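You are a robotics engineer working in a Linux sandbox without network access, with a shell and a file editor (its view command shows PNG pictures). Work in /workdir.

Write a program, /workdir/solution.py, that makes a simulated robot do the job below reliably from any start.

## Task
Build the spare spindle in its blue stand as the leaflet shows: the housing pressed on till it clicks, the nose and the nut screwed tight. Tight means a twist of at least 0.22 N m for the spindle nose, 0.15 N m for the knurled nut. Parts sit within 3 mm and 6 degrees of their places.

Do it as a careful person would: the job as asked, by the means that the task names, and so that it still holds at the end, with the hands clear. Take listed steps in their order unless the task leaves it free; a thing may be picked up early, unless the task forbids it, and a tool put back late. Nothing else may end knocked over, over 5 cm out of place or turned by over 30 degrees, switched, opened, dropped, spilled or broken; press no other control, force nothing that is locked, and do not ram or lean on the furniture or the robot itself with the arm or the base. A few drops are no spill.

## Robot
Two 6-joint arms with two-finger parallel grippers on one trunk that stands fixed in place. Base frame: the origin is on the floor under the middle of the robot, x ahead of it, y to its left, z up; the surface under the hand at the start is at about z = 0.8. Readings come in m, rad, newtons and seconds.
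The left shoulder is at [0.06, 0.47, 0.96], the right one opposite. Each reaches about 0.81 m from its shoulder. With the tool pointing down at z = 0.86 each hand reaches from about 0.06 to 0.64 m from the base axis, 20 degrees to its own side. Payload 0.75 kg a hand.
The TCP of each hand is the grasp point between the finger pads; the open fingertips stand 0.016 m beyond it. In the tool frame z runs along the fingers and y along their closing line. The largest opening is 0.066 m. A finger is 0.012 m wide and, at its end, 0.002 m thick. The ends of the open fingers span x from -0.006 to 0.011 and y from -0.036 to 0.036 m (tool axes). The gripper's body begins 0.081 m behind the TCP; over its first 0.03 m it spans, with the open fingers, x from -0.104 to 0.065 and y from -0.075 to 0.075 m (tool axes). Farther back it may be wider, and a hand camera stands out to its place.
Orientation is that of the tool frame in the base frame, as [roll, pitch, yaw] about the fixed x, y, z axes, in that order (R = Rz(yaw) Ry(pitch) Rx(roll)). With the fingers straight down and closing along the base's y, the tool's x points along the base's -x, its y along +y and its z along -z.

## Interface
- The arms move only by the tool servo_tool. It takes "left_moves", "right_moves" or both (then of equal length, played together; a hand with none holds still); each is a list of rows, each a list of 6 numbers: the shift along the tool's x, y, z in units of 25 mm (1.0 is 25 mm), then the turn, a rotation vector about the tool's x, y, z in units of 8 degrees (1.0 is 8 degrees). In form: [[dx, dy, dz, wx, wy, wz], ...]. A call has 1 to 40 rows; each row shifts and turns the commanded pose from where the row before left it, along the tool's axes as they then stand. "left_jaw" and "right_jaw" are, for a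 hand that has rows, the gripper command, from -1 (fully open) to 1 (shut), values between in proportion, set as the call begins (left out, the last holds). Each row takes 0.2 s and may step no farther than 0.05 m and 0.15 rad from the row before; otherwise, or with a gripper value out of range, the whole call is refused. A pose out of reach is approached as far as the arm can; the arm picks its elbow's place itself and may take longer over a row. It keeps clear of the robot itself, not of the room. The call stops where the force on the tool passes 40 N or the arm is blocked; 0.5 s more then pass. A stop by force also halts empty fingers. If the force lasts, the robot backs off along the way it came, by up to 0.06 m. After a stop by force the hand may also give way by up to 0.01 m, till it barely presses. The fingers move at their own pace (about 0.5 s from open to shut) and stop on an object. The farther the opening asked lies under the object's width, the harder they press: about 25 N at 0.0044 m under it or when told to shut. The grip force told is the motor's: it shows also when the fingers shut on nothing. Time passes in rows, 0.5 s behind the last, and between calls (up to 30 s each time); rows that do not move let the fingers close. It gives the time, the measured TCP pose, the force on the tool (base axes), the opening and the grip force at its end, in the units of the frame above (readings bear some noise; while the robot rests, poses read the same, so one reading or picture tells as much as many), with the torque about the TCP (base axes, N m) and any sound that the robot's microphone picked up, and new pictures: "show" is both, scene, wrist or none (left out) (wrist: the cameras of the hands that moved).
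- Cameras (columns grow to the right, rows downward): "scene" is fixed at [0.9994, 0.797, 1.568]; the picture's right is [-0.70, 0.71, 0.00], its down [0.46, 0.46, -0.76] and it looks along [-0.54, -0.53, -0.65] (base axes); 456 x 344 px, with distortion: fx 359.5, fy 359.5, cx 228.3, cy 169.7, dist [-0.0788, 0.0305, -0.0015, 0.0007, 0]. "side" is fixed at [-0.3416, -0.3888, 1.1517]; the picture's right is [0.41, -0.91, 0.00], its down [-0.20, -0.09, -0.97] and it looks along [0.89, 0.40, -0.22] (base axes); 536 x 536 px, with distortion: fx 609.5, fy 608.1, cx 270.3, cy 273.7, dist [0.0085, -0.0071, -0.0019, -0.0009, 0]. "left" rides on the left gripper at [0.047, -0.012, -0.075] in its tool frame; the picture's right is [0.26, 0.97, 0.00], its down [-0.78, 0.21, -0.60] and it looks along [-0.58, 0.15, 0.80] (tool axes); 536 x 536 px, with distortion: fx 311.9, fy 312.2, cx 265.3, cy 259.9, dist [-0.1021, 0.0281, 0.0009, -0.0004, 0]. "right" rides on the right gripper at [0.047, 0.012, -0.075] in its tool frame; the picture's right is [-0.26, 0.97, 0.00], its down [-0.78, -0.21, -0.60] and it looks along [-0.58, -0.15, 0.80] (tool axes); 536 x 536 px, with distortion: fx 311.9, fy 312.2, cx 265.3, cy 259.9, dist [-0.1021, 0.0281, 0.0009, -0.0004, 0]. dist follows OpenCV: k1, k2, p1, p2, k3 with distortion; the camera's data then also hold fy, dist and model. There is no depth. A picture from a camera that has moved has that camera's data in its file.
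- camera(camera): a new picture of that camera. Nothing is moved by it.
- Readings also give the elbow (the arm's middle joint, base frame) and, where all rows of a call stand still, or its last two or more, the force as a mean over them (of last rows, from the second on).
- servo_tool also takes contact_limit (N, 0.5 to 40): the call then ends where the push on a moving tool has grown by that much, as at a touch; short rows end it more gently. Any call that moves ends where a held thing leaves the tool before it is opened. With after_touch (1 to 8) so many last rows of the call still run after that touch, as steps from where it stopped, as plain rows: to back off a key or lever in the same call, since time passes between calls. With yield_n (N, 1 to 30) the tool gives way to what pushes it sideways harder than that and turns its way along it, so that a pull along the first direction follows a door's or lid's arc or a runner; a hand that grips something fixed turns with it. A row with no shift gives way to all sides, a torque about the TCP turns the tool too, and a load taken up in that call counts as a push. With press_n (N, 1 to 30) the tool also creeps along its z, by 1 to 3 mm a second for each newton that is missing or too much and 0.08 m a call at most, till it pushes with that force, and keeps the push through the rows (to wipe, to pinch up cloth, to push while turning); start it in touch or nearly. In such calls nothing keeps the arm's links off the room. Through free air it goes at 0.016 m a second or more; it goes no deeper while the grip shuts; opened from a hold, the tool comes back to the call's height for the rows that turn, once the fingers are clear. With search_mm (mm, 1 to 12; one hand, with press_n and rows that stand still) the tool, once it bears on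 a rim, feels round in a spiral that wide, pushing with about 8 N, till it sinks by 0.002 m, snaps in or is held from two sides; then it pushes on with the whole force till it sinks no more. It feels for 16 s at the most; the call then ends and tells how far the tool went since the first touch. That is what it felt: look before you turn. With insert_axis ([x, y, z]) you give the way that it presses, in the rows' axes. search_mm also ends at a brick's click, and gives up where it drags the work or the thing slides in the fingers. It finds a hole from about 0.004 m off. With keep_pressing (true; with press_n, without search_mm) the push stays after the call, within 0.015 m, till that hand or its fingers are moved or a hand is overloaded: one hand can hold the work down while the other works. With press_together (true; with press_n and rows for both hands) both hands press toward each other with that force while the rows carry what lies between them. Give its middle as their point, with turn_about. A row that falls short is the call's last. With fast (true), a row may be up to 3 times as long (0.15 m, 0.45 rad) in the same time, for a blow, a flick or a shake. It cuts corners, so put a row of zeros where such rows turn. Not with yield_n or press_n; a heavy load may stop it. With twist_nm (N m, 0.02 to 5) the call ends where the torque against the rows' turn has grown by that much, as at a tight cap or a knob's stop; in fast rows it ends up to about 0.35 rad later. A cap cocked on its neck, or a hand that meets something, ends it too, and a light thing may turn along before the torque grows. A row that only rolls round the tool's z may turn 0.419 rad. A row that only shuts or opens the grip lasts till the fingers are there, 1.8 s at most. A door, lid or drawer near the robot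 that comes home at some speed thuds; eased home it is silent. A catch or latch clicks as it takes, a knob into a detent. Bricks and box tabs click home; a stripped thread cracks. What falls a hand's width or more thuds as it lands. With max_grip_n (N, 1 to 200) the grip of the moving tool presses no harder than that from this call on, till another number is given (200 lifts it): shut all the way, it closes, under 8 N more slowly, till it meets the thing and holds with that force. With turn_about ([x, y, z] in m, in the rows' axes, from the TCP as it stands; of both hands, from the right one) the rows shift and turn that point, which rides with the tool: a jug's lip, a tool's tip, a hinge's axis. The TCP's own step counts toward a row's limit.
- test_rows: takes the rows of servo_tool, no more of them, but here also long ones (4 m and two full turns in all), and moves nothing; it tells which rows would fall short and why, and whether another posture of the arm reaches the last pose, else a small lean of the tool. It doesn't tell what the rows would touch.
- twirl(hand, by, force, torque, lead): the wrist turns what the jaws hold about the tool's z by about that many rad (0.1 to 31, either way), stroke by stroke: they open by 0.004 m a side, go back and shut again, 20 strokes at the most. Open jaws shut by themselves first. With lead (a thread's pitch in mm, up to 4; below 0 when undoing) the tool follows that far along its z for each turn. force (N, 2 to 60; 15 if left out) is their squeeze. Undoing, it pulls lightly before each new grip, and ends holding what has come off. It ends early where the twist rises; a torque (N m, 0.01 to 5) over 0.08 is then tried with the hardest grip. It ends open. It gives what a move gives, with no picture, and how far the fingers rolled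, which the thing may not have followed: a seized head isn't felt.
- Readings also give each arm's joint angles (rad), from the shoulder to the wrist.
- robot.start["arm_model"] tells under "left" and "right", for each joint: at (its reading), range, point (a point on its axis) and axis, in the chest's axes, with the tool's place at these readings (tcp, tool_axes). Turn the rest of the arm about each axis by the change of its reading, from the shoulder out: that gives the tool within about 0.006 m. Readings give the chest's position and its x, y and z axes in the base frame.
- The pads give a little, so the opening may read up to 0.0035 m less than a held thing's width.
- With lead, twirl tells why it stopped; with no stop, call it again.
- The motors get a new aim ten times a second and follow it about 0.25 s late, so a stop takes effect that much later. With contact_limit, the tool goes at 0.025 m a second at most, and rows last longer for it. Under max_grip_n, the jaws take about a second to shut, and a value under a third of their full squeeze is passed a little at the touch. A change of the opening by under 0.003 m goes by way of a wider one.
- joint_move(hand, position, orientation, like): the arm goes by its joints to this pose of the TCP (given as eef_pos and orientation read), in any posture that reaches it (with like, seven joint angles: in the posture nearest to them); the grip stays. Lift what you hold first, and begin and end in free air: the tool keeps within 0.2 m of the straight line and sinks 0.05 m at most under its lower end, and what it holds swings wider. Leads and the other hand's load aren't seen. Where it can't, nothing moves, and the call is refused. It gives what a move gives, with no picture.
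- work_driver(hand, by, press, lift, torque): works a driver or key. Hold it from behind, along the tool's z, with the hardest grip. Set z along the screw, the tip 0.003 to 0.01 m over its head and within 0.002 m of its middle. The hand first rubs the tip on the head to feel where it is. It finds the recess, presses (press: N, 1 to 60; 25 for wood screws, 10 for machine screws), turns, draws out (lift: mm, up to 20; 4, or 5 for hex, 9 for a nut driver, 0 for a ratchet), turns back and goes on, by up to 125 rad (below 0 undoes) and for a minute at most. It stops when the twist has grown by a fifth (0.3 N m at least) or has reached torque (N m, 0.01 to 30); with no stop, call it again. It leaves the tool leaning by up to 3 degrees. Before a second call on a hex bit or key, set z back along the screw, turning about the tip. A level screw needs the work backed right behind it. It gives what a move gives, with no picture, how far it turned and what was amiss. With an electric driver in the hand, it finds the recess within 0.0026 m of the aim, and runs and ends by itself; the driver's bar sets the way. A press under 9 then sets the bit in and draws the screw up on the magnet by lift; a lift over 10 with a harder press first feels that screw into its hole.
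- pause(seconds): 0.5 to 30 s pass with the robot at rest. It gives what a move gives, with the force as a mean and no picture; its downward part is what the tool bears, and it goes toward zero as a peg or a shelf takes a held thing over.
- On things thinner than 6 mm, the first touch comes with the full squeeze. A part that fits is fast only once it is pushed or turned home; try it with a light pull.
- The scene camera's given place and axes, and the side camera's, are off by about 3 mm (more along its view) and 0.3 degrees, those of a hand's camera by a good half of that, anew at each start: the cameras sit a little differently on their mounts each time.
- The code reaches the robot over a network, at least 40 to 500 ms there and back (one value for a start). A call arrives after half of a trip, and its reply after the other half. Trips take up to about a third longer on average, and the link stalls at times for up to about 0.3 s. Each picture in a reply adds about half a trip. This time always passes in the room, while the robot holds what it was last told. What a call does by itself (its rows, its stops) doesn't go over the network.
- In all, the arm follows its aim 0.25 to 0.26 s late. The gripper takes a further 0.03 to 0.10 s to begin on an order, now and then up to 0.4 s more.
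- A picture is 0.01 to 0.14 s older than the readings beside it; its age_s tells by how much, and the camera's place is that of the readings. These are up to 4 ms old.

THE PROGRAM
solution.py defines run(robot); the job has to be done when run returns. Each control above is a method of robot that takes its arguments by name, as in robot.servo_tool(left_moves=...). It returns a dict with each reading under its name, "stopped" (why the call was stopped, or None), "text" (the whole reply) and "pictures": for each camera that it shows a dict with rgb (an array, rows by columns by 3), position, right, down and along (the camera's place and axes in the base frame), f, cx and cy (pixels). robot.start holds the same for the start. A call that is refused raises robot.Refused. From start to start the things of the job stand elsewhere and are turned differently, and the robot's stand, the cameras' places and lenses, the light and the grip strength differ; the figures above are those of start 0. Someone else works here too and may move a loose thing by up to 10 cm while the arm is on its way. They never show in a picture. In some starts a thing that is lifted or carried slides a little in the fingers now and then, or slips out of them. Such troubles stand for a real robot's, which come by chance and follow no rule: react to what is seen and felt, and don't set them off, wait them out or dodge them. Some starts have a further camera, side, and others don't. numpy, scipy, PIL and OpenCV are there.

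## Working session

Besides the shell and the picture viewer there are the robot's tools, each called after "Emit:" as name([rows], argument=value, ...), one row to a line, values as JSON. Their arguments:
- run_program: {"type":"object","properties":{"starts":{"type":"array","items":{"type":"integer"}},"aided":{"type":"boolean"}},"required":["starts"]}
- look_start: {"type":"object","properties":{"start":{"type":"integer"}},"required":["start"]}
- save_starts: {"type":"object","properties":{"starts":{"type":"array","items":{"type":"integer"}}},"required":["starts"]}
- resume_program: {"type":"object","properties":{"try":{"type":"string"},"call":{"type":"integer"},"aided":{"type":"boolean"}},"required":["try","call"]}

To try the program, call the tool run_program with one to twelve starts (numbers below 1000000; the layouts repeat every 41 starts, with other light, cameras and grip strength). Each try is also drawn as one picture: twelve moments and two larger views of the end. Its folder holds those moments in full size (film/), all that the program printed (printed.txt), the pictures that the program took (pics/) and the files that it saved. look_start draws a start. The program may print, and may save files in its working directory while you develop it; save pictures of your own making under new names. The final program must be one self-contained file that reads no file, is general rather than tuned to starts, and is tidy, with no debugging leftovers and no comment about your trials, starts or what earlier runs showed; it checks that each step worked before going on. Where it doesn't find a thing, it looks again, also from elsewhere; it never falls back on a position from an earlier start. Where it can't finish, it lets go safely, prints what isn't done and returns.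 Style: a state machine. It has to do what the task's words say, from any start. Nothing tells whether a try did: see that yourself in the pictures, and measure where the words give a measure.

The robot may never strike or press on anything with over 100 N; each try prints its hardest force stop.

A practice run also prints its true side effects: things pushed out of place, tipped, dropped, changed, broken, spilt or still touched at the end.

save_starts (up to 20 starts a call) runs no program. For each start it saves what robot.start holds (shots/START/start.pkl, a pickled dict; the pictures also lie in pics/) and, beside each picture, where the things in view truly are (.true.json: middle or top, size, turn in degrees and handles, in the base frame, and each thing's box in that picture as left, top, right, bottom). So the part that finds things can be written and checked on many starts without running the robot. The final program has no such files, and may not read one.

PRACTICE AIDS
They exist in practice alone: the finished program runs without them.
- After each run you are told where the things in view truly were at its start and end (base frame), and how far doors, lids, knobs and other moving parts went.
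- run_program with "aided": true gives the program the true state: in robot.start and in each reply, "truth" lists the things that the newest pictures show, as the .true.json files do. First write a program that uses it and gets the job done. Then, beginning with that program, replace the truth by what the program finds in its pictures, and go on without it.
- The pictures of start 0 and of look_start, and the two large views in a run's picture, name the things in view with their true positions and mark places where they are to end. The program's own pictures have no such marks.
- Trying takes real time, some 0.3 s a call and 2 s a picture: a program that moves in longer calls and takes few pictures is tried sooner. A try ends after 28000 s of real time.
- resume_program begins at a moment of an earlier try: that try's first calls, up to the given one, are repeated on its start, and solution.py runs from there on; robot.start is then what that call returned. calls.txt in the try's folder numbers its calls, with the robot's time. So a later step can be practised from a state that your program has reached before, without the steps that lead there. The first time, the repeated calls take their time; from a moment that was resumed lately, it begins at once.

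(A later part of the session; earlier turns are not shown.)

```bash
cd /workdir; cat src/90_job.py; cat src/30_kit.py
```

```text
# ---------------------------------------------------------------- the job

State = enum.Enum("State", "WAKE LOCATE SURVEY SEARCH INSPECT PLAN GRIP LIFT ALIGN INSERT RELEASE CHECK SCREW CLICK "
                           "SET_DOWN RECOVER FINISH GIVE_UP DONE")
# How often a state may be entered for one part.
VISITS = collections.defaultdict(lambda: 12, {State.LOCATE: 3, State.SURVEY: 6, State.SCREW: 4, State.CLICK: 4,
                                            State.SET_DOWN: 4})


class Job:
    """The state machine. Each state has a method of its name, which does the step, checks it and names the next state."""

    def __init__(self, robot):
        self.cell = Cell(robot)
        self.to_do = list(self.cell.parts.values())
        self.visits = collections.Counter()
        self.overviews, self.views, self.eyes = [], [], []
        self.chosen = self.last_seen = None
        self.tight = False

    @property
    def part(self):
        return self.to_do[0]

    @property
    def arm(self):
        return self.chosen.arm

    @property
    def only_moving(self):
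        """A part that the growing spindle would hem in is listed twice: first it is only moved to a free spot."""
        return self.part in self.to_do[1:]

    @property
    def detour(self):
        """The cost of setting the part down to take it anew."""
        return 4 + 6 * self.visits[State.SET_DOWN]

    def step(self, state):
        self.visits[state] += 1
        note("state", state.name)
        if self.visits[state] > VISITS[state]:
            return State.DONE if state is State.GIVE_UP else State.GIVE_UP
        if self.to_do and self.part.pose is not None:
            self.last_seen = self.part.middle
        try:
            return getattr(self, state.name.lower())()
        except (Trouble, self.cell.robot.Refused) as trouble:
            print(f"{state.name}: {trouble}")
            return state if state is State.GIVE_UP else State.RECOVER

    def wake(self):
        start = self.cell.robot.start
        pictures = start["pictures"]
        self.overviews = [View(pictures["scene"], camera_pose(pictures["scene"]))]
        for arm in self.cell.arms:
            arm.find_mount(pictures[arm.side], start)
            self.overviews.append(arm.view(pictures[arm.side]))
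        self.cell.fold()
        return State.LOCATE

    def locate(self):
        """Finds the board roughly: with all cameras, and if that led nowhere with the fixed one or the hands' alone."""
        origin = find_board([self.overviews, self.overviews[:1], self.overviews[1:]][self.visits[State.LOCATE] - 1])
        for arm in self.cell.arms:
            arm.base = frame(None, -origin)
            arm.forget()
        for part in self.to_do:
            part.pose = part.holders[0] if part.holders else None
        return State.SURVEY

    def survey(self):
        """Looks over the whole bench for the loose parts, and again from other places while some are missing."""
        cell, rounds = self.cell, self.visits[State.SURVEY]
        self.views += sweep(cell, stray=rounds > 1)
        if not all(arm.calibrated for arm in cell.arms):
            return State.SURVEY if self.views else State.LOCATE
        spot(cell, self.views, self.to_do)
        missing = [part for part in self.to_do if part.pose is None]
        if missing and rounds % 2:
            return State.SURVEY
        self.views, self.eyes = [], []
        if not cell.spindle() and not self.only_moving:
            self.to_do[:0] = [part for part in self.to_do[4:] if part not in missing and hemmed_in(cell, part)]
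        return State.CHECK if self.part in missing and self.chosen else State.PLAN

    def search(self):
        """Looks for a part that is not where it was."""
        spot(self.cell, look_around(self.cell, self.last_seen * (1, 1, 0), 0.27), [self.part], 1.0)
        return State.SURVEY if self.part.pose is None else State.PLAN

    def inspect(self):
        """Takes a close look at a part whose stance is not sure."""
        spot(self.cell, look_around(self.cell, self.part.middle, 0.19), [self.part], 1.0)
        self.part.sure = self.part.pose is not None
        return State.PLAN if self.part.sure else State.SEARCH

    def plan(self):
        part = self.part
        if part.pose is None:
            return State.SURVEY
        if not part.sure:
            return State.INSPECT
        self.chosen = plan_grip(self.cell, part, self.detour)
        if self.chosen is None:
            part.sure = False
            raise Trouble(f"there is no way to grip the {part.name}")
        return State.GRIP

    def grip(self):
        cell, part = self.cell, self.part
        cell.park(cell.other(self.arm))
        self.eyes, self.tight = [self.arm], False
        if not take(cell, self.chosen):
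            part.pose = None
            raise Trouble(f"the {part.name} is not where it was")
        return State.INSERT if on_spindle(part) and self.visits[State.INSERT] < 3 else State.LIFT

    def lift(self):
        cell, part = self.cell, self.part
        if on_spindle(part):
            draw_off(cell, self.arm)
        else:
            rise(cell, self.arm, 45 * MM + 20 * MM * bool(part.holders))
        examine(cell, [self.arm], part, spread(1.5 * MM, 3 * DEG))
        return State.SET_DOWN if self.only_moving else State.ALIGN

    def align(self):
        """Brings the part over its seat, under the eye of the other hand."""
        cell, arm, part = self.cell, self.arm, self.part
        turn = onto_spindle(cell, arm, part, arm.in_hand, self.detour)[1]
        if turn is None or self.visits[State.ALIGN] % 5 == 0:
            return State.SET_DOWN
        tool = frame(about_z(turn), centre_line(cell, part, part.entry)) @ inverse(arm.in_hand)
        way = arm.slant(arm.joints_for(tool), 0.35)
        cell.park(cell.other(arm))
        cell.come_down(arm, shifted(tool, -way * 26 * MM))
        other, path = cell.other(arm), [shifted(tool, UP * z) for z in np.linspace(0, part.landing - part.entry, 4)]
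        reserved = [arm.cloud(arm.joints_for(pose, arm.q), part.width + 16 * MM) for pose in path]
        self.eyes = [arm] + [other] * go_to_vantage(cell, other, UP * (part.entry + 5 * MM), 25 * DEG, 0.18, reserved=reserved)
        if not examine(cell, self.eyes, part, spread(1.5 * MM, 2 * DEG), guide_of(cell, part)):
            return State.ALIGN
        if astray(cell, part, way, 8 * MM, 5 * DEG):
            return State.ALIGN
        return State.INSERT if glide_in(cell, arm, self.eyes, way) else State.LIFT

    def insert(self):
        """Lowers the part onto its seat. Once the housing is on this is first tried lightly, as a push may free its catch."""
        cell, arm, part = self.cell, self.arm, self.part
        for press in (6, 10, 16, None):
            bears = lower(cell, arm, cell.parts["motor housing"].seated and self.visits[State.INSERT] == 1)
            seen = examine(cell, self.eyes, part, spread(1.5 * MM, 2 * DEG))
            if part.place[2] < part.landing + 3.5 * MM and (part.name != "motor housing" or press_till_click(cell, arm)):
                return State.RELEASE
            if press is None or seen and astray(cell, part, -UP, 4 * MM, 6 * DEG):
                return State.LIFT
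            if bears:
                feel_in(cell, arm, press)

    def release(self):
        let_go(self.cell, self.arm, self.part.width + 16 * MM)
        return State.CHECK

    def check(self):
        """Makes sure that the part sits where it should."""
        cell, part = self.cell, self.part
        height, afresh = part.level, not self.eyes
        if afresh:
            self.eyes = [arm for arm in cell.arms if go_to_vantage(cell, arm, UP * height + part.shape.middle, 30 * DEG, 0.2)]
        part.seated, part.sure = False, find_on_spindle(cell, self.eyes, part, height)
        if not part.sure:
            self.eyes = []
            return State.SEARCH if afresh else State.CHECK
        if part.place[2] > part.landing + 2.5 * MM or astray(cell, part, -UP, 3 * MM, 5 * DEG):
            return State.PLAN
        if part.name in THREADS:
            self.check_thread()
        part.pose, part.seated = frame(None, np.append(part.place[:2], part.level)), True
        if part.name in THREADS and not self.tight:
            return State.SCREW
        if cell.parts["motor housing"].seated and not cell.latched:
            return State.CLICK
        print(f"The {part.name} is in place.")
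        return self.next_part()

    def check_thread(self):
        """Goes by the height that was seen where it belies the count of the turns. A part that stands high is not tight."""
        part, length = self.part, THREADS[self.part.name].length
        if abs(part.place[2] - part.level) > 3 * MM:
            part.turned = length * np.clip((part.landing - part.place[2]) / THREAD_LENGTH, 0, 1)
        self.tight &= part.turned > 0.85 * length or part.place[2] < part.seat + 1.2 * MM
        if self.tight:
            part.turned = length

    def next_part(self):
        self.to_do.pop(0)
        self.visits.clear()
        self.chosen, self.tight = None, False
        return State.PLAN if self.to_do else State.FINISH

    def screw(self):
        self.cell.line_up()
        cell, screwing = self.cell, Screwing(self.cell, self.part)
        screwing.hold.take()
        screwing.reach()
        twist = screwing.turn()
        screwing.leave()
        if screwing.hold.body.name == "motor housing":
            press_till_click(cell, screwing.hold.arm)
        screwing.hold.leave()
        print(f"The {self.part.name} took a twist of {twist:.2f} N m" + " before the fingers slipped" * bool(twist < screwing.thread.asked))
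        self.tight, self.eyes = twist > 0, cell.arms
        return State.CHECK

    def click(self):
        """Presses the housing home again, after its catch was heard to let go."""
        cell = self.cell
        cell.line_up()
        holds = [hold for arm in cell.arms for hold in Hold.options(cell, arm, cell.parts["motor housing"])]
        if not holds:
            raise Trouble("the hands have no room to hold the motor housing")
        hold = sorted(holds, key=lambda hold: hold.strain)[3 * (self.visits[State.CLICK] - 1) % len(holds)]
        cell.park(hold.arm)
        hold.take()
        press_till_click(cell, hold.arm)
        hold.leave()
        self.eyes = []
        return State.CHECK

    def set_down(self):
        """Puts the part back on the bench, to take it anew."""
        self.cell.park(self.cell.other(self.arm))
        put_down(self.cell, self.arm)
        self.part.sure = False
        return self.next_part() if self.only_moving else State.PLAN

    def recover(self):
        """Gets the hands clear after a mishap, and goes on from what is known of the part."""
        cell, self.eyes = self.cell, []
        for arm in sorted(cell.arms, key=lambda arm: -arm.tool[2, 3]):
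            if not arm.held and (arm.jaw == 0 or cell.clearance(arm, arm.q, cell.cloud(arm)) < 8 * MM):
                draw_back(cell, arm, max(arm.jaw, arm.opening + 14 * MM), 45 * MM)
        if any(arm.held for arm in cell.arms):
            return State.LIFT
        if not self.to_do:
            return State.FINISH
        if not all(arm.calibrated for arm in cell.arms):
            return State.LOCATE
        if self.part.seated:
            return State.CHECK
        if self.part.pose is None and self.last_seen is not None:
            self.last_seen = cell.lost_at if cell.lost_at is not None else self.last_seen
            cell.lost_at = None
            return State.CHECK if np.hypot(*self.last_seen[:2]) < 40 * MM else State.SEARCH
        return State.PLAN

    def finish(self):
        for arm in self.cell.arms:
            self.cell.park(arm)
        return State.DONE

    def give_up(self):
        for arm in self.cell.arms:
            if arm.held:
                put_down(self.cell, arm)
            self.cell.park(arm)
        return State.DONE


def run(robot):
    job, state = Job(robot), State.WAKE
    while state is not State.DONE:
        state = job.step(state)
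    left = [name for name, part in job.cell.parts.items() if part in job.to_do]
    print("Not done: " + ", ".join(left) + "." if left else "The spindle is built.")
# ---------------------------------------------------------------- the kit

MAT_LEVEL = 0.81    # over the floor, roughly
TABLE, TABLE_EDGE = -10 * MM, -168 * MM
MAT_COLOUR = np.array([0.88, 1.0, 1.14])
STAND_TOP = 33 * MM
BOARD = Thing("board", box((-125, 135), (-280, 280), (-10, -2)), frame())

PROFILES = {
    "rear cover": [(5.1, 0), (25, 0), (26, 0.9), (26, 19), (21.8, 19), (21.8, 24.8), (20.6, 26), (14.2, 26), (13.2, 24.9),
                   (13.2, 20), (5.1, 20)],
    "small bearing": [(5.3, 0), (7.2, 0), (10.9, 0), (12.7, 0), (12.7, 12), (10.9, 12), (7.2, 12), (5.3, 12)],
    "rotor": [(0, 0), (4.8, 0), (4.8, 28), (7.7, 28), (7.7, 33), (14.5, 33), (14.5, 39.3), (14.5, 71.4), (14.5, 77.7),
              (12.3, 80), (9.9, 80), (9.9, 88), (7.2, 88), (7.2, 146.3), (7.2, 154.8), (5.3, 156), (5.3, 140), (0, 140)],
    "motor housing": [(22, 0), (26.1, 0), (26.1, 10.2), (26.1, 26.2), (26.1, 65), (23.8, 65), (23.8, 73.8), (23, 75),
                      (20.3, 75), (20.3, 60), (16, 60), (16, 10), (22, 10)],
    "cooling fan": [(8, 0), (19, 0), (19, 10), (17.4, 10), (10.6, 10), (8.3, 10)],
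    "large bearing": [(8, 0), (9.7, 0), (14, 0), (15.7, 0), (15.7, 13), (14, 13), (9.7, 13), (8, 13)],
    "spindle nose": [(24.5, 0), (27.6, 0), (27.6, 18.9), (20.1, 36), (8, 36), (8, 32), (24.5, 14)],
    "dust ring": [(7.7, 0), (14.1, 0), (14.1, 9), (8.5, 9), (7.7, 7.9)],
    "brass collet": [(3.2, 0), (3.9, 0), (5.2, 9.7), (5.9, 9.7), (5.9, 18), (3.9, 18), (3.2, 17)],
    "long trimming burr": [(0, 0), (2.3, 0), (2.8, 0.8), (2.8, 28.5), (4, 28.5), (4, 31.4), (3.4, 31.4), (3.4, 50), (0, 50)],
    "knurled nut": [(7.7, 0), (12.6, 0), (12.6, 18), (10.3, 22.6), (4.5, 22.6), (4.5, 18.5), (7.7, 18.5)],
}

# name: height of the grip on the part, height of its foot when it first meets its seat, and when it is home
PLACES = {
    "rear cover": (13, 33, 25),
    "small bearing": (9.5, 51, 45),
    "rotor": (66, 57, 29),
    "motor housing": (50, 185, 45),
    "cooling fan": (6, 185, 117),
    "large bearing": (8, 185, 127),
    "spindle nose": (11, 185, 110),
    "dust ring": (5.5, 185, 146),
    "brass collet": (15, 185, 175),
    "long trimming burr": (41, 193, 175),
    "knurled nut": (11, 225, 174),
}

# name: colour, the faces of the profile that have it (all, if none are named), and the height at which it shows best
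PAINTS = {
    "rear cover": ("dark", (), 14),
    "small bearing": ("red", (1, 5), 12),
    "rotor": ("dark", (6,), 10),
    "motor housing": ("blue", (2,), 14),
    "cooling fan": ("yellow", (), 7),
    "large bearing": ("blue", (1, 5), 13),
    "spindle nose": ("dark", (), 17),
    "dust ring": ("red", (), 6),
    "brass collet": ("yellow", (), 9),
    "long trimming burr": ("dark", (), 3),
    "knurled nut": ("dark", (), 11),
}
HOLDERS = {"rotor": [(80, 225, 2)], "long trimming burr": [(90, -220, 0), (20, -220, 0)]}
GUIDES = {"rear cover": None, "small bearing": "rear cover", "rotor": "small bearing", "long trimming burr": "brass collet"}
TWO_FACED = ("small bearing", "cooling fan", "large bearing", "dust ring")

# What is held against a thread, the twists that are asked and aimed at, its length as an angle, and the grip on it.
Thread = collections.namedtuple("Thread", "body asked aim length squeeze")
THREADS = {"spindle nose": Thread("motor housing", 0.22, 0.29, 1400 * DEG, 16),
           "knurled nut": Thread("rotor", 0.15, 0.24, 1520 * DEG, 200)}
THREAD_LENGTH = 4 * MM
# name: the height at which it is held, and how deep between the fingers
HOLDS = {"motor housing": (80 * MM, 8 * MM), "rotor": (165.5 * MM, 2.5 * MM)}


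class Part(Thing):
    def __init__(self, name):
        super().__init__(name, Lathe(PROFILES[name]))
        self.grip, self.entry, self.seat = np.array(PLACES[name]) * MM
        self.width = 2 * self.shape.radius_at(self.grip)
        self.colour, faces, level = PAINTS[name]
        self.painted, self.paint_level = faces or range(len(self.shape.start)), level * MM
        self.landing = self.seat + THREAD_LENGTH * (name in THREADS)
        self.holders = [frame(None, np.array(place) * MM) for place in HOLDERS.get(name, ())]
        self.sure = self.seated = False
        self.turned = 0

    @property
    def level(self):
        """The height at which its foot should stand on the spindle, as far as it has been turned."""
        thread = THREADS.get(self.name)
        return self.landing - THREAD_LENGTH * min(1, self.turned / thread.length) if thread else self.seat


def over_board(x, y, beyond):
    return (abs(x - 5 * MM) < 130 * MM + beyond) & (abs(y) < 280 * MM + beyond)


def fixtures():
    """What is fixed to the board."""
    def at(x, y):
        return frame(None, (x * MM, y * MM, 0))
    return [Thing("board", Block(260, 560, -10, -0.5, 0.1), at(5, 0)),
            Thing("mat", Block(254, 554, -1, 0, 0.1), at(5, 0)),
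            Thing("label", Block(13, 130, -1, 0.2, 0.1), at(-113, 0)),
            Thing("stand", Stand(), at(0, 0)),
            Thing("rotor block", Block(47, 47, 0, 30, 4.6), at(80, 225)),
            Thing("burr block", Block(103.5, 35, 0, 12, 4.7), at(55, -220))]


def furniture():
    """What stands around the board."""
    shelf = [(x, y, z) for x in (-120, 215) for y, z in ((-365, 365), (-365, 325), (-520, 225), (-520, 400))]
    easel = [(x, y, z) for y in (300, 770) for x, z in ((-110, -10), (10, 265), (40, 265), (130, -10))]
    return [Hull(shelf), Hull(easel), box((-175, 700), (-700, -490), (-10, 600)),
            box((170, 400), (-105, -70), (85, 135)), box((270, 400), (-125, -50), (-10, 135)),
            box((320, 650), (-300, 200), (-10, 280)), box((245, 345), (180, 600), (-10, 100)),
            box((-900, -180), (-900, 900), (-100, 25))]
```

```bash
cd /workdir; cat src/80_threads.py; cat src/68_looking.py; cat dev/full.py; cat dev/dry.py
```

```text
# ---------------------------------------------------------------- holding and screwing

STROKE_STEP = 7.5 * DEG


class Hold:
    """A hand that comes from the side and holds a part of the spindle."""

    def __init__(self, cell, arm, body, away, lean):
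        self.cell, self.arm, self.body = cell, arm, body
        height, depth = HOLDS[body.name]
        point = np.append(body.place[:2], height + 15 * MM * (lean - np.pi / 2))
        self.width = 2 * body.shape.radius_at(height - body.seat)
        self.opening = min(self.width + 34 * MM, FULL_OPENING)
        self.tool = backed_off(leaning(point, arm.heading(point) - arm.sign * away, lean), -depth)
        self.joints = [arm.joints_for(backed_off(self.tool, back)) for back in (0, 30 * MM)]
        self.strain = max(arm.strain(q) for q in self.joints)
        self.cost = 0.5 * self.strain - 2 * away - 6 * lean + 9 * max(lean - np.pi / 2, 0)

    @classmethod
    def options(cls, cell, arm, body):
        """The clear ways for an arm to hold the body, the best first."""
        cloud = cell.cloud(arm, [body], cell.other(arm).parked)
        holds = [cls(cell, arm, body, away * DEG, lean * DEG) for away in range(-30, 61, 15) for lean in range(70, 101, 10)]
        return sorted((hold for hold in holds if hold.strain < 6 and hold.joints[0][2] > WELL_BENT
                       and min(cell.clearance(arm, q, cloud, hold.opening) for q in hold.joints) > 2 * MM),
                      key=lambda hold: hold.cost)

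    def take(self):
        cell, arm, tips = self.cell, self.arm, apply(self.tool, PINCH)
        cell.park(cell.other(arm))
        arm.jaw = self.opening
        cell.travel(arm, self.joints[1])
        look_at_spindle(cell, arm)
        cell.slide(arm, backed_off(self.tool, 10 * MM), pace=0.4)
        look_at_spindle(cell, arm)
        for back in (4 * MM, 0):
            cell.nudge(arm, PINCH, tips - back * self.tool[:3, 2])
            note("hold", arm)
        if self.body.name == "rotor":
            self.enter_gap(tips)
        arm.jaw = 0
        cell.relax(arm, max_grip_n=200)
        cell.set_jaw(arm, 0, 1)
        note("hold", arm)
        if abs(arm.opening - self.width) > 3 * MM:
            raise Trouble(f"the {arm.side} hand did not get hold of the {self.body.name}")

    def enter_gap(self, tips):
        """Brings the fingers round the shaft between the nut and the dust ring, and lets them rest on the ring."""
        cell, arm = self.cell, self.arm
        for _ in range(8):
            cell.set_jaw(arm, self.width + 4 * MM, 2)
            note("gap", arm)
            if arm.opening < self.width + 6 * MM:
                break
            on_ring = arm.opening > cell.parts["knurled nut"].width
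            cell.set_jaw(arm, self.opening, 1)
            cell.nudge(arm, PINCH, np.append(tips[:2], apply(arm.tool, PINCH)[2] + (3 * MM if on_ring else -1.2 * MM)))
        for down in (3.5 * MM, 6 * MM):
            cell.nudge(arm, PINCH, tips - UP * down, free=False)
            note("hold", arm)

    def leave(self):
        draw_back(self.cell, self.arm, self.opening, 35 * MM)


class Screwing:
    """One hand holds the spindle, which would turn along. The other swings round it, leaning, stroke by stroke."""

    def __init__(self, cell, part):
        self.cell, self.part, self.thread = cell, part, THREADS[part.name]
        self.opening = min(part.width + 16 * MM, FULL_OPENING)
        self.point = np.append(part.place[:2], part.seat + part.grip + 2 * MM)
        plans = []
        for arm in sorted(cell.arms, key=lambda arm: np.linalg.norm(apply(arm.base, arm.shoulder)[:2])):
            if not plans or max(plan[0] for plan in plans) < 50:
                plans += self.plans(arm)
        if not plans:
            raise Trouble(f"the hands have no room to turn the {part.name}")
        _, self.arm, self.hold, self.lean, self.first, self.last = max(plans, key=lambda plan: plan[0])
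        self.heading = (self.first + self.last) / 2
        note("screwing", self.arm.side, self.lean / DEG, self.first / DEG, self.last / DEG, self.hold.tool[:3, 2])

    def plans(self, arm):
        """Ways to hold and to turn, each with its merit: long strokes at a small lean."""
        cell = self.cell
        for hold in Hold.options(cell, cell.other(arm), cell.parts[self.thread.body])[:4]:
            cloud = cell.cloud(arm, [self.part], hold.joints[0])
            for lean in (17, 24, 31, 38, 46):
                first, last = self.span(arm, lean * DEG, cloud)
                if first - last > 25 * DEG:
                    yield min((first - last) / DEG, 135) - 1.5 * (lean - 17), arm, hold, lean * DEG, first, last

    def span(self, arm, lean, cloud):
        """The first and last heading of the longest stroke that the arm can make at that lean, its elbow well bent."""
        middle, ends = arm.heading(self.point), []

        def possible(heading):
            q = arm.joints_for(leaning(self.point, heading, lean))
            return arm.strain(q) < 3.5 and q[2] > WELL_BENT and self.cell.clearance(arm, q, cloud, self.opening) > 4 * MM

        if not possible(middle):
            return middle, middle
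        for sense in (1, -1):
            count = 0
            while count < 12 and possible(middle + sense * (count + 1) * STROKE_STEP):
                count += 1
            ends.append(middle + sense * count * STROKE_STEP)
        return ends

    def reach(self):
        cell, arm = self.cell, self.arm
        tool, arm.jaw = leaning(self.point, self.heading, self.lean), self.opening
        cell.travel(arm, arm.joints_for(backed_off(tool, 45 * MM)))
        look_at_spindle(cell, arm)
        cell.slide(arm, backed_off(tool, 12 * MM), pace=0.4)
        look_at_spindle(cell, arm)
        cell.slide(arm, tool, pace=0.3)
        note("there", arm)

    def swing(self, to, rows, wait=0, **options):
        """Swings the hand to a heading, after so many rows of waiting. Tells if it ended early, at the twist that was asked."""
        arm, path = self.arm, [self.arm.q] * (1 + wait)
        for heading in np.linspace(self.heading, to, rows + 1)[1:]:
            path.append(arm.joints_for(leaning(self.point, heading, self.lean), path[-1]))
        stopped = self.cell.follow({arm: path[1:]}, **options)["stopped"]
        self.heading = to + wrapped(np.arctan2(arm.tool[1, 2], arm.tool[0, 2]) - to)
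        if stopped and "torque" not in stopped:
            raise Trouble(f"the {arm.side} arm was stopped: {stopped}")
        return bool(stopped)

    def regrip(self):
        cell, arm = self.cell, self.arm
        arm.jaw = self.opening
        self.swing(self.first, 1 + int(abs(self.first - self.heading) / (2.5 * STROKE_STEP)), wait=2, pace=2.5)
        cell.set_jaw(arm, 0, 2, max_grip_n=self.thread.squeeze)
        note("regrip", arm, self.cell.latched)
        if abs(arm.opening - self.part.width) > 4 * MM or abs(self.hold.arm.opening - self.hold.width) > 3.5 * MM:
            raise Trouble(f"a hand lost its grip while the {self.part.name} was turned")

    def stroke(self, rows, twist):
        """Takes a new grip and turns through one stroke. Tells if the twist was reached."""
        self.regrip()
        reached = self.swing(self.last, rows, pace=1, free=False, push=(0, 0, -2, 0, 0, 0), twist_nm=float(twist))
        self.part.turned += self.first - self.heading
        note("turn", self.arm, round(self.heading / DEG), round(twist, 3), reached, self.hold.arm.opening, (apply(self.hold.arm.tool, PINCH) * 1e3).round(1), self.cell.latched)
        return reached

    def turn(self):
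        """Runs the thread down and tightens it. Returns the twist that was reached.

        A stop long before the thread's end counts only if the next stroke stops too. Where the fingers slip before
        the first twist is reached, slow strokes follow, each of which asks for less.
        """
        thread, stops = self.thread, 0
        while self.part.turned < thread.length:
            stops = stops + 1 if self.stroke(round((self.first - self.last) / STROKE_STEP), thread.aim) else 0
            if stops > (self.part.turned < 0.85 * thread.length):
                return thread.aim
        return next((twist for twist in np.arange(thread.aim, 0.6 * thread.asked, -0.018) if self.stroke(36, twist)), 0)

    def leave(self):
        draw_back(self.cell, self.arm, self.opening, 45 * MM)
# ---------------------------------------------------------------- looking

# Where the left arm looks to survey the bench (the right one mirrors it): focus, slope, distance, turn of the heading.
SURVEY = [((-20, 90), 60, 300, 30), ((-120, 50), 50, 260, 35), ((-125, 230), 50, 260, 30),
          ((-40, 300), 60, 270, 30), ((40, 230), 60, 270, -10), ((60, 40), 68, 270, 0)]
SEEN = 0.44    # share of a thing's edges that a picture has to show


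def vantage(cell, arm, focus, slope, distance, aside=20 * DEG, turn=0, reserved=()):
    """Joints from which the arm's camera looks down that slope at the focus; None if there are none.

    `aside` is the line of sight's angle from the fingers: up to 24 degrees it passes ahead of them, beyond that between.
    `reserved` are further clouds to keep clear of.
    """
    sight = unit(np.array([-np.sin(aside), 0.1 * arm.sign, np.cos(aside)]))
    heading, cloud, options = arm.heading(focus) + turn * arm.sign, np.vstack([cell.cloud(arm), *reserved]), []
    for veer, tilt, back in itertools.product(np.arange(-3, 4), (0, 1, -1, 2, 3), (0, 1, 2, 3)):
        axes = about_z(heading + veer * 15 * DEG) @ about_y(np.pi / 2 + slope - tilt * 8 * DEG + aside)
        tool = frame(axes, focus - axes @ (sight * (distance + back * 0.03) + arm.mount[:3, 3]))
        cost = 0.3 * veer ** 2 + 0.4 * tilt ** 2 + 0.7 * back ** 2 + arm.strain(arm.backward(inverse(arm.base) @ tool))
        options.append((cost, tool))
    for cost, tool in sorted(options, key=lambda option: option[0])[:120]:
        q = arm.joints_for(tool)
        if cost + arm.strain(q) < np.inf and cell.clearance(arm, q, cloud) > 15 * MM:
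            return q
    return None


def go_to_vantage(cell, arm, *where, **how):
    goal = vantage(cell, arm, *where, **how)
    path = None if goal is None else cell.way_to(arm, goal)
    if path:
        cell.drive(arm, path)
    return bool(path)


def sight(cell, arm):
    """A view of the bench whose camera pose the fixtures bear out, or None. It calibrates the arm, afresh if need be."""
    picture, trials = cell.pictures(arm)[arm.side], []
    before = arm.errors, arm.doubt, arm.seen_at, arm.calibrated
    if arm.calibrated:
        view = arm.view(picture)
        cell.calibrate({arm: view})
        trials.append((view.agreement + 0.08, view, (arm.errors, arm.doubt, arm.seen_at, True)))
    for _ in range(2):
        if trials and trials[-1][0] > 0.62:
            break
        arm.forget()
        view = arm.view(picture)
        match_board(view, cell.dice)
        support = cell.measure({arm: view}, widths=(5, 4, 3, 2, 1.3, 0.9, 0.7))
        count, share = support[view, cell.fixtures[3]]
        if count > 100 and share > 0.62:
            trials.append((view.agreement, view, (arm.errors, arm.doubt, arm.seen_at, True)))
    _, view, (arm.errors, arm.doubt, arm.seen_at, arm.calibrated) = max([(0.47, None, before)] + trials, key=lambda t: t[0])
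    return view


def sweep(cell, stray):
    """Views of the whole bench. With `stray`, they are taken from somewhat other places."""
    views = []
    for arm in cell.arms:
        cell.park(cell.other(arm))
        for (x, y), slope, distance, turn in SURVEY:
            dx, dy, steeper, veer = stray * cell.dice.uniform(-1, 1, 4)
            focus = np.array([x + 40 * dx, y * arm.sign + 50 * dy, 0]) * MM
            if go_to_vantage(cell, arm, focus, (slope + 10 * steeper) * DEG, distance * MM, 14 * DEG, (turn + 30 * veer) * DEG):
                views.append(sight(cell, arm))
    return [view for view in views if view]


def look_around(cell, place, distance):
    """Views of a place on the bench from two sides, by the nearer arm."""
    arm, views = min(cell.arms, key=lambda arm: np.linalg.norm(apply(arm.base, arm.shoulder) - place)), []
    cell.park(cell.other(arm))
    for slope, turn in ((58, 0), (50, 45)):
        if go_to_vantage(cell, arm, place, slope * DEG, distance, 16 * DEG, turn * DEG):
            views.append(sight(cell, arm))
    return [view for view in views if view]


def look_at_spindle(cell, arm):
    views = cell.views(arm)
    cell.calibrate(views, cell.spindle()[3:])
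    if views[arm].agreement < AGREED:
        raise Trouble(f"the {arm.side} camera does not show the spindle where it should be")


def examine(cell, arms, part, doubt, guide=None):
    """Fits a part anew in the arms' pictures, and with it the seated part that guides it. Tells if it was seen."""
    views = cell.views(*arms)
    things, hand = [part] + [guide] * bool(guide), next((arm for arm in arms if arm.held is part), None)
    kept = [(item, dict(vars(item))) for item in things + list(arms) + list(views.values())]
    wide = np.sqrt(doubt[0, 0]) * 312 / np.linalg.norm(part.middle - views[arms[0]].eye)
    trials = []
    for attempt in range(3 if hand else 1):
        if attempt:
            slide = np.kron(np.eye(2), hand.tool[:3, :3])
            slide = slide @ spread(np.array([5, 0.7, 5]) * MM, np.array([2, 12, 2]) * DEG) @ slide.T
            shift_onto_edges(views.values(), part, slide, [cell.hiders(arm) for arm in views], cell.dice)
        part.doubt = doubt
        if guide:
            guide.doubt = spread([MM, MM, 0.3 * MM], 0.4 * DEG)
        support = cell.measure(views, things, [w for w in (9, 6.5, 4.5) if w < 1.5 * wide] + [3, 2, 1.3, 0.9, 0.7])
        counts, shares = np.array([support[view, part] for view in views.values()]).T
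        for thing in things:
            thing.doubt = None
        trials.append((counts @ shares / (counts.sum() + 3) - 0.04 * bool(attempt), [(item, dict(vars(item))) for item, _ in kept]))
        for item, state in kept:
            vars(item).update(state)
        if trials[-1][0] > SEEN + 0.1:
            break
    share, states = max(trials, key=lambda trial: trial[0])
    if share > SEEN:
        for item, state in states:
            vars(item).update(state)
    return share > SEEN
"""runs the job with notes, pictures and checkpoints"""
import sys; sys.path.insert(0,'/workdir/dev')
from devtools import *
import glob, traceback
class Full:
    def __init__(s,robot):
        s.robot=Log(robot); s.robot.last=robot.start; s.f=open('notes.txt','w'); s.k=0; s.name=os.path.basename(os.getcwd()); s.start=int(s.name.split('start')[1].split('_')[0]); s.n0=0
        spindle.note=s.note; os.makedirs('my',exist_ok=True); os.makedirs('ck',exist_ok=True); s.t0=time.time(); s.fits=open('fits.pkl','wb'); s.job=None
    def p(s,*a): print(f'[{s.robot.n+s.n0}]',*a,file=s.f,flush=True)
    def note(s,what,*a):
        c=s.job.cell
        if what=='measure':
            views,things,support=a; s.k+=1; fr=sys._getframe(2); names=[]
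            while fr and (fr.f_code.co_name!='step' or 'state' not in fr.f_locals): names.append(fr.f_code.co_name); fr=fr.f_back
            who='<'.join(n for n in names if n not in('calibrate','examine','look') and n[0]!='<')
            part=things[0] if things else None
            if things:
                shown=list(things)
                cv2.imwrite(f'my/{s.k:03d}_{names[-1]}.jpg',np.hstack([crop(v,shown,c.hiders(arm),(things[-1] if 'screw' in names else part).middle,134,2,spacing=6) for arm,v in views.items()]))
            pickle.dump(dict(n=s.robot.n,k=s.k,who=who,things=[t.name for t in things],views={a_.side:(v.pose,v.doubt,v.agreement,np.packbits(v.mask),a_.tool,a_.opening) for a_,v in views.items()},poses={t.name:t.pose for t in c.known_parts()}),s.fits); s.fits.flush()
            sh=' '.join(f'{t.name.split()[-1]}:{n}/{w:.2f}' for (v,t),(n,w) in support.items() if n and (t in things[:2] or t.name=='stand'))
            cam=' '.join(f'{arm.side[0]}:{v.agreement:.2f},{np.linalg.norm(twist_between(v.expected,v.pose)[:3])*1e3:.1f}mm' for arm,v in views.items())
            x=''
            if part and 'screw' not in names:
                x=f'{(part.place*1e3).round(1)} tilt {(part.axis[:2]*57.3).round(1)}'
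                for arm in c.arms:
                    if arm.held is part: G=arm.in_hand; x+=f' inhand {((apply(G,UP*part.grip)-PINCH)*1e3).round(1)} lean {np.degrees(np.arctan2(-G[0,2],-G[2,2])):.0f}'
                if len(things)>1: x+=f' guide {(things[1].place*1e3).round(1)} {(things[1].axis[:2]*57.3).round(1)}'
            s.p(f'#{s.k}',who,x,sh,cam)
        elif what=='state':
            j=s.job; t=s.robot.last['time_s']
            s.p('==',a[0],j.part.name if j.to_do else '',f't={t:.0f} real={time.time()-s.t0:.0f} cpu={time.process_time():.0f}')
            r=c.robot; c.robot=None; ov,vw=j.overviews,j.views; j.overviews,j.views=[],[]; j.visits[State[a[0]]]-=1
            pickle.dump((j,a[0],s.robot.n+s.n0),open(f'ck/{s.robot.n+s.n0}_{t:.1f}_{a[0]}.pkl','wb')); c.robot=r; j.overviews,j.views=ov,vw; j.visits[State[a[0]]]+=1
        elif a and isinstance(a[0],Arm):
            arm=a[0]; s.p(what,arm.side,f'open {arm.opening*1e3:.1f}','pinch',(apply(arm.tool,PINCH)*1e3).round(1),'F',arm.force,*a[1:],*[f"{x['name'][-5:]} y{x['yaw']:.0f} z{x['foot_top_z'][0]*1e3-810:.0f}" for x in s.robot.last.get('truth') or [] if what=='turn' and x['name'] in('rotor','knurled nut','dust ring')])
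        else: s.p(what,*[x.round(1) if isinstance(x,np.ndarray) and what!='screwing' else x for x in a])
def run(robot):
    d=Full(robot)
    cfg=eval(open('/workdir/dev/cfg.txt').read()) if os.path.exists('/workdir/dev/cfg.txt') else {}
    if robot.start['time_s']>0.5:
        job,name,d.n0=pickle.load(open(cfg['resume'],'rb')); job.cell.robot=d.robot; state=State[name]; job.cell.furniture=furniture(); job.cell.__dict__.setdefault('latched',False)
        print('resumed',name,[np.abs(Arm(a.side,robot.start).q-a.q).max().round(4) for a in job.cell.arms]); job.cell.take(robot.start)
        for n,p in job.cell.parts.items(): p.__dict__.update({k:v for k,v in Part(n).__dict__.items() if k not in('pose','doubt','sure','seated')})
    else: job,state=Job(d.robot),State.WAKE
    d.job=job; spindle.print=lambda *a:(d.p('PRINT',*a),print(*a) if 'in place' not in a[0] else 0)
    try:
        if 'exp' in cfg: exec(open(cfg['exp']).read(),{**vars(spindle),'job':job,'cell':job.cell,'d':d}); state=State[cfg.get('then','DONE')]
        while state is not State.DONE:
            state=job.step(state)
            if job.to_do and (job.part.name==cfg.get('stop') or time.time()-d.t0>cfg.get('limit',6000)): break
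    except Exception: traceback.print_exc(limit=-4,file=sys.stdout); d.p(traceback.format_exc())
    print('left:',len(job.to_do),'sim',round(d.robot.last['time_s']),'real',round(time.time()-d.t0),'calls',d.robot.n)
"""the whole job with perfect sight on a kinematic stand-in"""
from mock import *
def true_pose(t,p,S,k=0):
    m=np.array(t['centre'])-S; tl=t['tilt']*DEG
    if t['tilt']<3: return frame(None,m-p.shape.middle)
    if t['tilt']>80: 
        h=(t['yaw']+90)*DEG; out=np.array([0,-1]) if m[1]<-0.28 else np.array([-1,0])
        if p.name!='brass collet' and np.array([np.cos(h),np.sin(h)])@out<0: h+=np.pi
        h+=k*np.pi
    else:
        d=[(abs(m[0]+0.125),np.pi),(abs(m[0]-0.135),0),(abs(m[1]-0.28),np.pi/2),(abs(m[1]+0.28),-np.pi/2)]; h=min(d)[1]
    R=about_z(h)@about_y(tl); return frame(R,m-R@p.shape.middle)
class Dry(Mock):
    def servo_tool(s,show=None,**kw):
        n=max(len(kw.get(h+'_moves',[])) for h in s.arms); c=s.job.cell
        for i in range(n):
            for h,a in s.arms.items():
                rows=kw.get(h+'_moves',[])
                if not rows: continue
                assert len(rows)<=40; r=rows[i]; k=3 if kw.get('fast') else 1
                assert np.linalg.norm(r[:3])<=2*k and np.linalg.norm(r[3:])*8*DEG<=0.15*k,r
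                a.aim=a.aim@frame(rotation(np.array(r[3:])*8*DEG),np.array(r[:3])*0.025); a.cmd=a.nearest(a.aim,getattr(a,'cmd',a.q)); lo,hi=a.band(a.q); a.q=np.clip(a.q,a.cmd-hi,a.cmd-lo)
                if s.watch and s.state.name not in('WAKE','SCREW','INSERT') and np.any(r):
                    arm=c.arms[h=='right']; g=c.clearance(arm,a.q,c.cloud(arm,[s.job.part] if s.state.name in('GRIP','RELEASE') else []),arm.jaw if arm.jaw else None,s.state.name not in('LIFT','ALIGN','RELEASE'))
                    if os.environ.get('DBG') and s.state.name=='RELEASE' and s.job.part.name in os.environ['DBG']: T=arm.tool_at(a.q); print(s.job.part.name,(apply(T,PINCH)*1e3).round(1),T[:3,2].round(2),round(g*1e3,1),arm.jaw)
                    if g<0.0005: s.close[s.state.name,s.job.part.name]=min(s.close.get((s.state.name,s.job.part.name),1e9),round(g*1e3,1))
        for h,a in s.arms.items():
            if h+'_jaw' in kw:
                a.jaw=(1-kw[h+'_jaw'])/2*0.066; arm=c.arms[h=='right']
                if a.jaw==0: a.jaw=s.job.part.width if s.state.name!='SCREW' or arm is s.screwing.arm else 0.052 if 'nose' in s.job.part.name else 0.0144
        dt=0.7+0.2*n; s.t+=dt; s.gripping+=dt*any(a.jaw==0 for a in c.arms); s.calls+=1
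        return s.reply([h for h in s.arms if h+'_moves' in kw] if show else ())
def dry(start,k=0,verbose=False,watch=True):
    r=Dry(start); r.close={}; r.gripping=0; r.calls=0; r.watch=watch; T=start_truth(start); S=np.r_[T['spindle build stand']['centre'][:2],0.81]; out=[]
    spindle.find_board=lambda v:S
    def sight(cell,arm): cell.pictures(arm); arm.calibrated=True; return 1
    def spot(cell,views,parts,least=0):
        for p in parts: p.pose=true_pose(T[p.name],p,S,k) if p.pose is None or len(parts)>1 else p.pose; p.sure=p.axis[2]>0.995
        if len(views)<(2 if len(parts)==1 else 12): out.append(f'views:{len(views)}')
    def examine(cell,arms,part,doubt,guide=None):
        cell.pictures(*arms)
        if guide and len(arms)<2: out.append('oneeye:'+part.name)
        return True
    def lower(cell,arm,l): cell.slide(arm,shifted(arm.tool,UP*(arm.held.landing+0.002*l-arm.held.place[2])))
    def turn(self): self.stroke(12,1); self.part.turned=99; return 1
    def note(what,*a):
        if verbose: print(what,*a)
        if what=='plan' and (a[1]>4 or not 15<a[3]<60): out.append(a[0].split()[-1]+':'+','.join(map(str,a[1:])))
        if what=='screwing': r.screwing=sys._getframe(1).f_locals['self']; out.append(f'{a[0][0]}{a[1]:.0f}/{a[2]-a[3]:.0f}/{np.degrees(np.arccos(-a[4][2])):.0f}')
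    spindle.sight,spindle.spot,spindle.examine,spindle.lower,spindle.note=sight,spot,examine,lower,note; spindle.press_till_click=lambda *a:True
    Screwing.turn=turn; spindle.look_at_spindle=lambda c,a:c.pictures(a); spindle.Cell.latched=property(lambda s:True,lambda s,v:None); spindle.print=lambda t:out.append(r.job.part.name+' '+t) if ':' in t else 0
    job=r.job=Job(r); r.state=State.WAKE; t=time.process_time(); cpu={}
    try:
        while r.state is not State.DONE:
            t1=time.process_time(); n=r.state.name; r.state=job.step(r.state); cpu[n]=cpu.get(n,0)+time.process_time()-t1
    except Exception:
        import traceback; out.append(traceback.format_exc(limit=-3))
    if verbose: print({k:round(v) for k,v in cpu.items()})
    return f'{start}: left {len(job.to_do)} sim {r.t:.0f} grip {r.gripping:.0f} cpu {time.process_time()-t:.0f} '+' '.join(dict.fromkeys(out))+' '+str(r.close)
if __name__=='__main__':
    from multiprocessing import Pool
    if len(sys.argv)==2: print(dry(int(sys.argv[1]),0,True,False))
    else:
        for l in Pool(2).imap(dry,[int(a) for a in sys.argv[1:]] or range(41)): print(l,flush=True)
```

```bash
cd /workdir; ls runs | tail -12; cat dev/t70.py; cat dev/st.sh dev/n.sh; cd dev; ./st.sh $(ls ../runs | grep 049 | head -1)
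```

```text
044_start85
045_start85
046_start85
047_start85
048_start127
048_start42
048_start63
048_start95
049_start106
049_start133
049_start136
049_start44
from devtools import *
import glob
R=[]
for run in sorted(glob.glob('/workdir/runs/04[0289]_*')):
    L=load(run+'/log.pkl',False)
    if L[0]['r']['time_s']>0.5: continue
    st=[(int(l[1:l.index(']')]),l.split()[2],l.split(' t=')[0].split()[-1]) for l in open(run+'/notes.txt') if ' == ' in l]
    for side in('left','right'):
        a=Arm(side,L[0]['r'])
        for e in L[1:]:
            r,kw=e['r'],e['kw']
            if 'refused' in r or side+'_eef_pos' not in r: continue
            q0=a.q; a.read(r); rows=kw.get(side+'_moves')
            if not rows: continue
            for w in rows: a.aim=a.aim@frame(rotation(np.array(w[3:])*8*DEG),np.array(w[:3])*0.025)
            stopped=r['stopped'] or 'out of reach' in r['text'] or 'press_n' in kw
            state,part=[s[1:] for s in st if s[0]<e['n']][-1]
            held=r[side+'_grip_force']>10 and a.opening>0.004
            if state in('LIFT','ALIGN','SET_DOWN') and held or not held:
                tool,_,piv=a.links(a.q); h=lambda p:np.hypot(*(p-a.shoulder)[:2])
                lag=a.lag()[1] if not stopped else np.nan
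                R.append((run[-8:],e['n'],side,part if held else '-',h(piv[2]),h(piv[3]),h(tool[:3,3]),(a.q-q0)[1],lag,a.force[2],'blocked' in (r['stopped'] or ''),a.q[2],state))
            if stopped: a.edges=np.array([SAG-SLACK,SAG+SLACK]); a.reset_aim()
pickle.dump(R,open('/workdir/ckpt/reach.pkl','wb'))
for part in sorted({r[3] for r in R}):
    rs=[r for r in R if r[3]==part and (r[12]=='LIFT' or r[10] or part=='-') and (r[8]<-0.035 or r[10])]
    rs=sorted(rs,key=lambda r:-(r[4]+r[5]+r[6]))[:14 if part in('housing','rotor','-') else 4]
    print(part)
    for r in rs: print('   ',r[0],r[1],r[2][0],'elbow %.2f wrist %.2f tcp %.2f dq %.3f lag %.3f Fz %.0f'%r[4:10],'BLOCKED'*r[10],'q2 %.2f'%r[11])
#!/bin/bash
# states of a run, one line for each part
grep -E "==|PRINT" runs/$1/notes.txt | awk '{ if ($2=="==") { n=$4; if ($5 !~ /^t=/) n=$5; if ($6 !~ /^(t=|real|cpu)/) n=$6; if (n!=p) printf "\n%s %s:", n, $(NF-2); p=n; printf " %s%s", $3, $1 } else if ($0 !~ /in place/) printf " !!" } END {print ""}' | sed 's/\[\([0-9]*\)\]/@\1/g; s/INSERT@[0-9]* RELEASE@[0-9]* CHECK@[0-9]*/irc/g; s/PLAN@[0-9]* GRIP@[0-9]* LIFT@[0-9]* ALIGN/pgla/g'
#!/bin/bash
awk -v a=$2 -v b=$3 '{k=substr($1,2)+0; if(k>=a&&k<=b)print}' /workdir/runs/$1/notes.txt | tr -s ' ' | sed 's/pinch //; s/\[ /[/g' | cut -c1-${4:-190}
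grep: runs/049_start106/notes.txt: No such file or directory
```

```bash
cd /workdir; for r in 049_start106 049_start44; do dev/st.sh $r; done; dev/n.sh 049_start44 60 135 170
```

```text
cover t=0: WAKE@0 LOCATE@1 SURVEY@1 pgla@38 irc
bearing t=171: PLAN@60 INSPECT@60 pgla@77 irc
rotor t=256: pgla@109 irc
housing t=323: pgla@144 irc
fan t=399: pgla@188 irc
bearing t=463: pgla@224 irc PLAN@246 GRIP@246 !! RECOVER@247 PLAN@250 GRIP@250 !! RECOVER@255 CHECK@255 SEARCH@266 SURVEY@271 PLAN@296 INSPECT@296 pgla@311 LIFT@322 ALIGN@324 irc CHECK@375 SEARCH@386 SURVEY@391 CHECK@416 PLAN@426 GRIP@426 !! RECOVER@430 CHECK@430 SEARCH@441 SURVEY@446 SURVEY@472 CHECK@498 SEARCH@509 SURVEY@514 SURVEY@539 CHECK@566 PLAN@576 GRIP@576 !! RECOVER@580 CHECK@580 PLAN@590 GRIP@590 !! RECOVER@594 CHECK@594 SEARCH@605 SURVEY@610 GIVE_UP@610

cover t=0: WAKE@0 LOCATE@2 SURVEY@2 pgla@41 irc
bearing t=171: pgla@75 INSERT@85 LIFT@90 ALIGN@92 INSERT@103 LIFT@117 ALIGN@119 INSERT@130 LIFT@135 ALIGN@138 INSERT@149 LIFT@155 ALIGN@159 SET_DOWN@159 PLAN@170 INSPECT@170 pgla@185 ALIGN@189 ALIGN@194 ALIGN@199 ALIGN@204 SET_DOWN@204 PLAN@215 INSPECT@215 pgla@230 ALIGN@234 SET_DOWN@234 PLAN@245 INSPECT@245 PLAN@249 GRIP@249 LIFT@258 !! RECOVER@259 SEARCH@262 pgla@277 GIVE_UP@277
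[62] == CHECK rear cover t=170 real=159 cpu=37
[63] #19 find_on_spindle<check [-0.1 0.4 25. ] tilt [-0.3 0.1] stand:351/0.78 cover:409/0.72 stand:301/0.80 cover:304/0.71 l:0.76,0.6mm r:0.76,0.2mm
[63] PRINT The rear cover is in place.
[63] == PLAN small bearing t=171 real=161 cpu=38
[63] plan small bearing 1.75 right 35 39
[63] == GRIP small bearing t=171 real=162 cpu=39
[67] #20 take<grip [-150.1 -138.6 -10.4] tilt [-0.1 -0. ] bearing:236/0.67 r:0.58,0.8mm
[68] step 14.513479495589733 [-2.6 0.5 -2.7] [2.8 2.3 0.8]
[69] step 5.513479495589733 [0.6 -0.9 1.6] [-5.6 -4.8 1. ]
[70] #21 take<grip [-150.2 -138.7 -10.3] tilt [-0.3 -0.1] bearing:266/0.68 r:0.54,0.1mm
[71] step 3.0 [0.8 1.5 1.4] [1.9 1.2 1.3]
[72] step 0.3 [1.2 -1. 0.5] [1.8 1.2 1.9]
[73] gripped right open 24.8 [-149.1 -139.7 -0.2] F [2.9 2.2 6.1]
[73] == LIFT small bearing t=198 real=176 cpu=40
[75] #22 lift [-148.9 -140. 36.1] tilt [-0.4 -0. ] inhand [-1.3 -0.1 1.6] lean 35 bearing:222/0.80 r:0.69,1.6mm
[75] == ALIGN small bearing t=200 real=179 cpu=40
[79] #23 align [3.5 -6.9 67.1] tilt [1.1 1.1] inhand [-0.8 -0. 0.8] lean 35 guide [-0.1 0.3 25. ] [-0.2 -0.1] stand:346/0.73 bearing:220/0.74 cover:493/0.77 stand:279/0.7
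[80] glide 14 [1. -0.4 -0.5] [0.3 0.9]
[81] glide 7.5 [1.3 1.6 4.7] [0. 0.2]
[82] #24 glide_in<align [2.9 -0. 63.2] tilt [0.1 0.3] inhand [-0.8 -0. 0.8] lean 35 guide [-0.1 0.3 25. ] [-0.2 -0. ] stand:362/0.73 bearing:221/0.75 cover:510/0.77 stand
[83] glide 3.5 [-0.3 -0.6 -2.5] [0.6 0.8]
[84] glide 1.5 [0.8 0.2 -1.4] [0.3 0.4]
[85] glide 0.3 [0.9 1.1 2.8] [0.3 0.2]
[85] == INSERT small bearing t=223 real=198 cpu=42
[86] lower [1.1 1.2] 56.1 [0.2 0.1] [-2.5 -2.9 -2. ] False
[87] lower [1.8 1.7] 57.0 [0. -0.1] [4.6 4.7 -0.1] False
[88] lower [2.2 2.1] 56.6 [-0.1 -0.2] [4.3 4.7 0.7] False
[90] #25 insert [2.6 3.8 59.9] tilt [-0.2 -0.7] inhand [-0.8 -0. 0.8] lean 35 stand:374/0.74 bearing:221/0.76 stand:275/0.78 bearing:84/0.66 r:0.74,0.3mm l:0.76,0.1mm
[90] == LIFT small bearing t=227 real=202 cpu=42
[92] #26 lift [4.6 4. 98.3] tilt [-1. -1.4] inhand [-1.1 -0.1 1.3] lean 35 stand:214/0.73 bearing:221/0.73 r:0.71,0.5mm
[92] == ALIGN small bearing t=230 real=206 cpu=43
[97] #27 align [6.6 -9.1 76.7] tilt [0. 0.3] inhand [-0.8 -0. 0.7] lean 35 guide [-0.1 0.2 25.1] [-0.2 0. ] stand:328/0.72 bearing:221/0.73 cover:538/0.76 stand:353/0.79 
[98] glide 14 [0.1 0.9 0.7] [-0.2 -0.1]
[99] glide 7.5 [-0.5 -1.2 -5.4] [-0. 0.1]
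[100] #28 glide_in<align [0.6 -2.9 52.7] tilt [0.1 0.4] inhand [-0.8 -0. 0.8] lean 35 guide [-0.1 0.2 25.1] [-0.2 0.1] stand:374/0.75 bearing:221/0.73 cover:388/0.70 stan
[101] glide 3.5 [0.1 0.2 2.5] [0.2 0.5]
[102] glide 1.5 [0.4 -0.1 -0.6] [0.1 0.4]
[103] glide 0.3 [0.2 -0.1 0.4] [0.1 0.4]
[103] == INSERT small bearing t=255 real=226 cpu=44
[104] lower [0.1 -0.2] 51.6 [0.2 0.5] [1.1 0.7 1.1] False
[105] lower [-0.1 0.1] 50.0 [0.1 0.4] [3.4 3.5 0.1] False
[106] lower [0.5 0.5] 49.6 [0.1 0.2] [2.7 2. 4.4] False
[107] lower [0.8 0.5] 49.4 [-0. 0.1] [1.9 2.6 9.5] False
[108] lower [0.9 0.7] 49.4 [-0.1 -0. ] [0.9 -1.1 10.1] False
[110] #29 insert [1.1 1.1 51.9] tilt [-0.6 -0.4] inhand [-0.8 -0. 0.6] lean 35 stand:379/0.74 bearing:221/0.76 stand:325/0.78 bearing:92/0.65 r:0.75,0.1mm l:0.76,0.1mm
[111] feel [6.7 5.4 48.9] None
[113] lower [9.2 5.1] 48.7 [-2.3 -2.3] [-4. -3.6 7.6] False
[114] lower [9.2 5. ] 48.6 [-2.4 -2.5] [5.7 6.5 12.5] False
[115] lower [9.8 5.7] 48.3 [-2.6 -2.8] [3.1 3.8 14.7] False
[117] #30 insert [15.3 10.4 51.4] tilt [-0.6 -0.5] inhand [-4.1 -0.1 -0.4] lean 40 stand:412/0.73 bearing:213/0.73 stand:317/0.77 bearing:103/0.71 r:0.72,0.5mm l:0.75,0.1
[117] == LIFT small bearing t=284 real=267 cpu=45
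[119] #31 lift [18.3 9.4 68.7] tilt [-0.8 -0.4] inhand [-4.5 -0.2 0.5] lean 40 stand:297/0.76 bearing:213/0.76 r:0.73,0.3mm
[119] == ALIGN small bearing t=290 real=273 cpu=46
[124] #32 align [9.8 -6.2 66.1] tilt [0.5 -0.4] inhand [-4.1 -0.1 -0.3] lean 39 guide [0.4 0.3 25.1] [-0.1 0. ] stand:365/0.76 bearing:212/0.74 cover:549/0.76 stand:351/0
[125] glide 14 [1.6 1. 1. ] [-0. -0.2]
[126] glide 7.5 [1. 1. 0.9] [-0.3 0.1]
[127] #33 glide_in<align [3.1 -0.3 59. ] tilt [-0.2 0.3] inhand [-4.1 -0.1 -0.2] lean 40 guide [0.5 0.3 25. ] [-0.2 -0. ] stand:393/0.77 bearing:213/0.74 cover:493/0.75 s
[128] glide 3.5 [1.1 -0.2 -2.8] [-0.3 0.2]
[129] glide 1.5 [2.3 0.2 -1.5] [-0.3 0.3]
[130] glide 0.3 [0. 1.9 0.4] [0.1 0.7]
[130] == INSERT small bearing t=315 real=297 cpu=47
[131] lower [2.1 0.1] 51.6 [0.2 0.6] [-6.1 -6.5 -0.4] False
[132] lower [4. 2.5] 50.9 [-0.4 -0.2] [1.7 1.3 4. ] False
[133] lower [6.2 4.4] 50.9 [-1.2 -1.1] [0.6 1.5 9.6] False
[135] #34 insert [11.8 4.7 54.1] tilt [-1.8 -2. ] inhand [-4.1 -0.1 -0.4] lean 40 stand:412/0.75 bearing:214/0.74 stand:318/0.79 bearing:103/0.70 r:0.74,0.4mm l:0.77,0.3m
[135] == LIFT small bearing t=319 real=303 cpu=48
```

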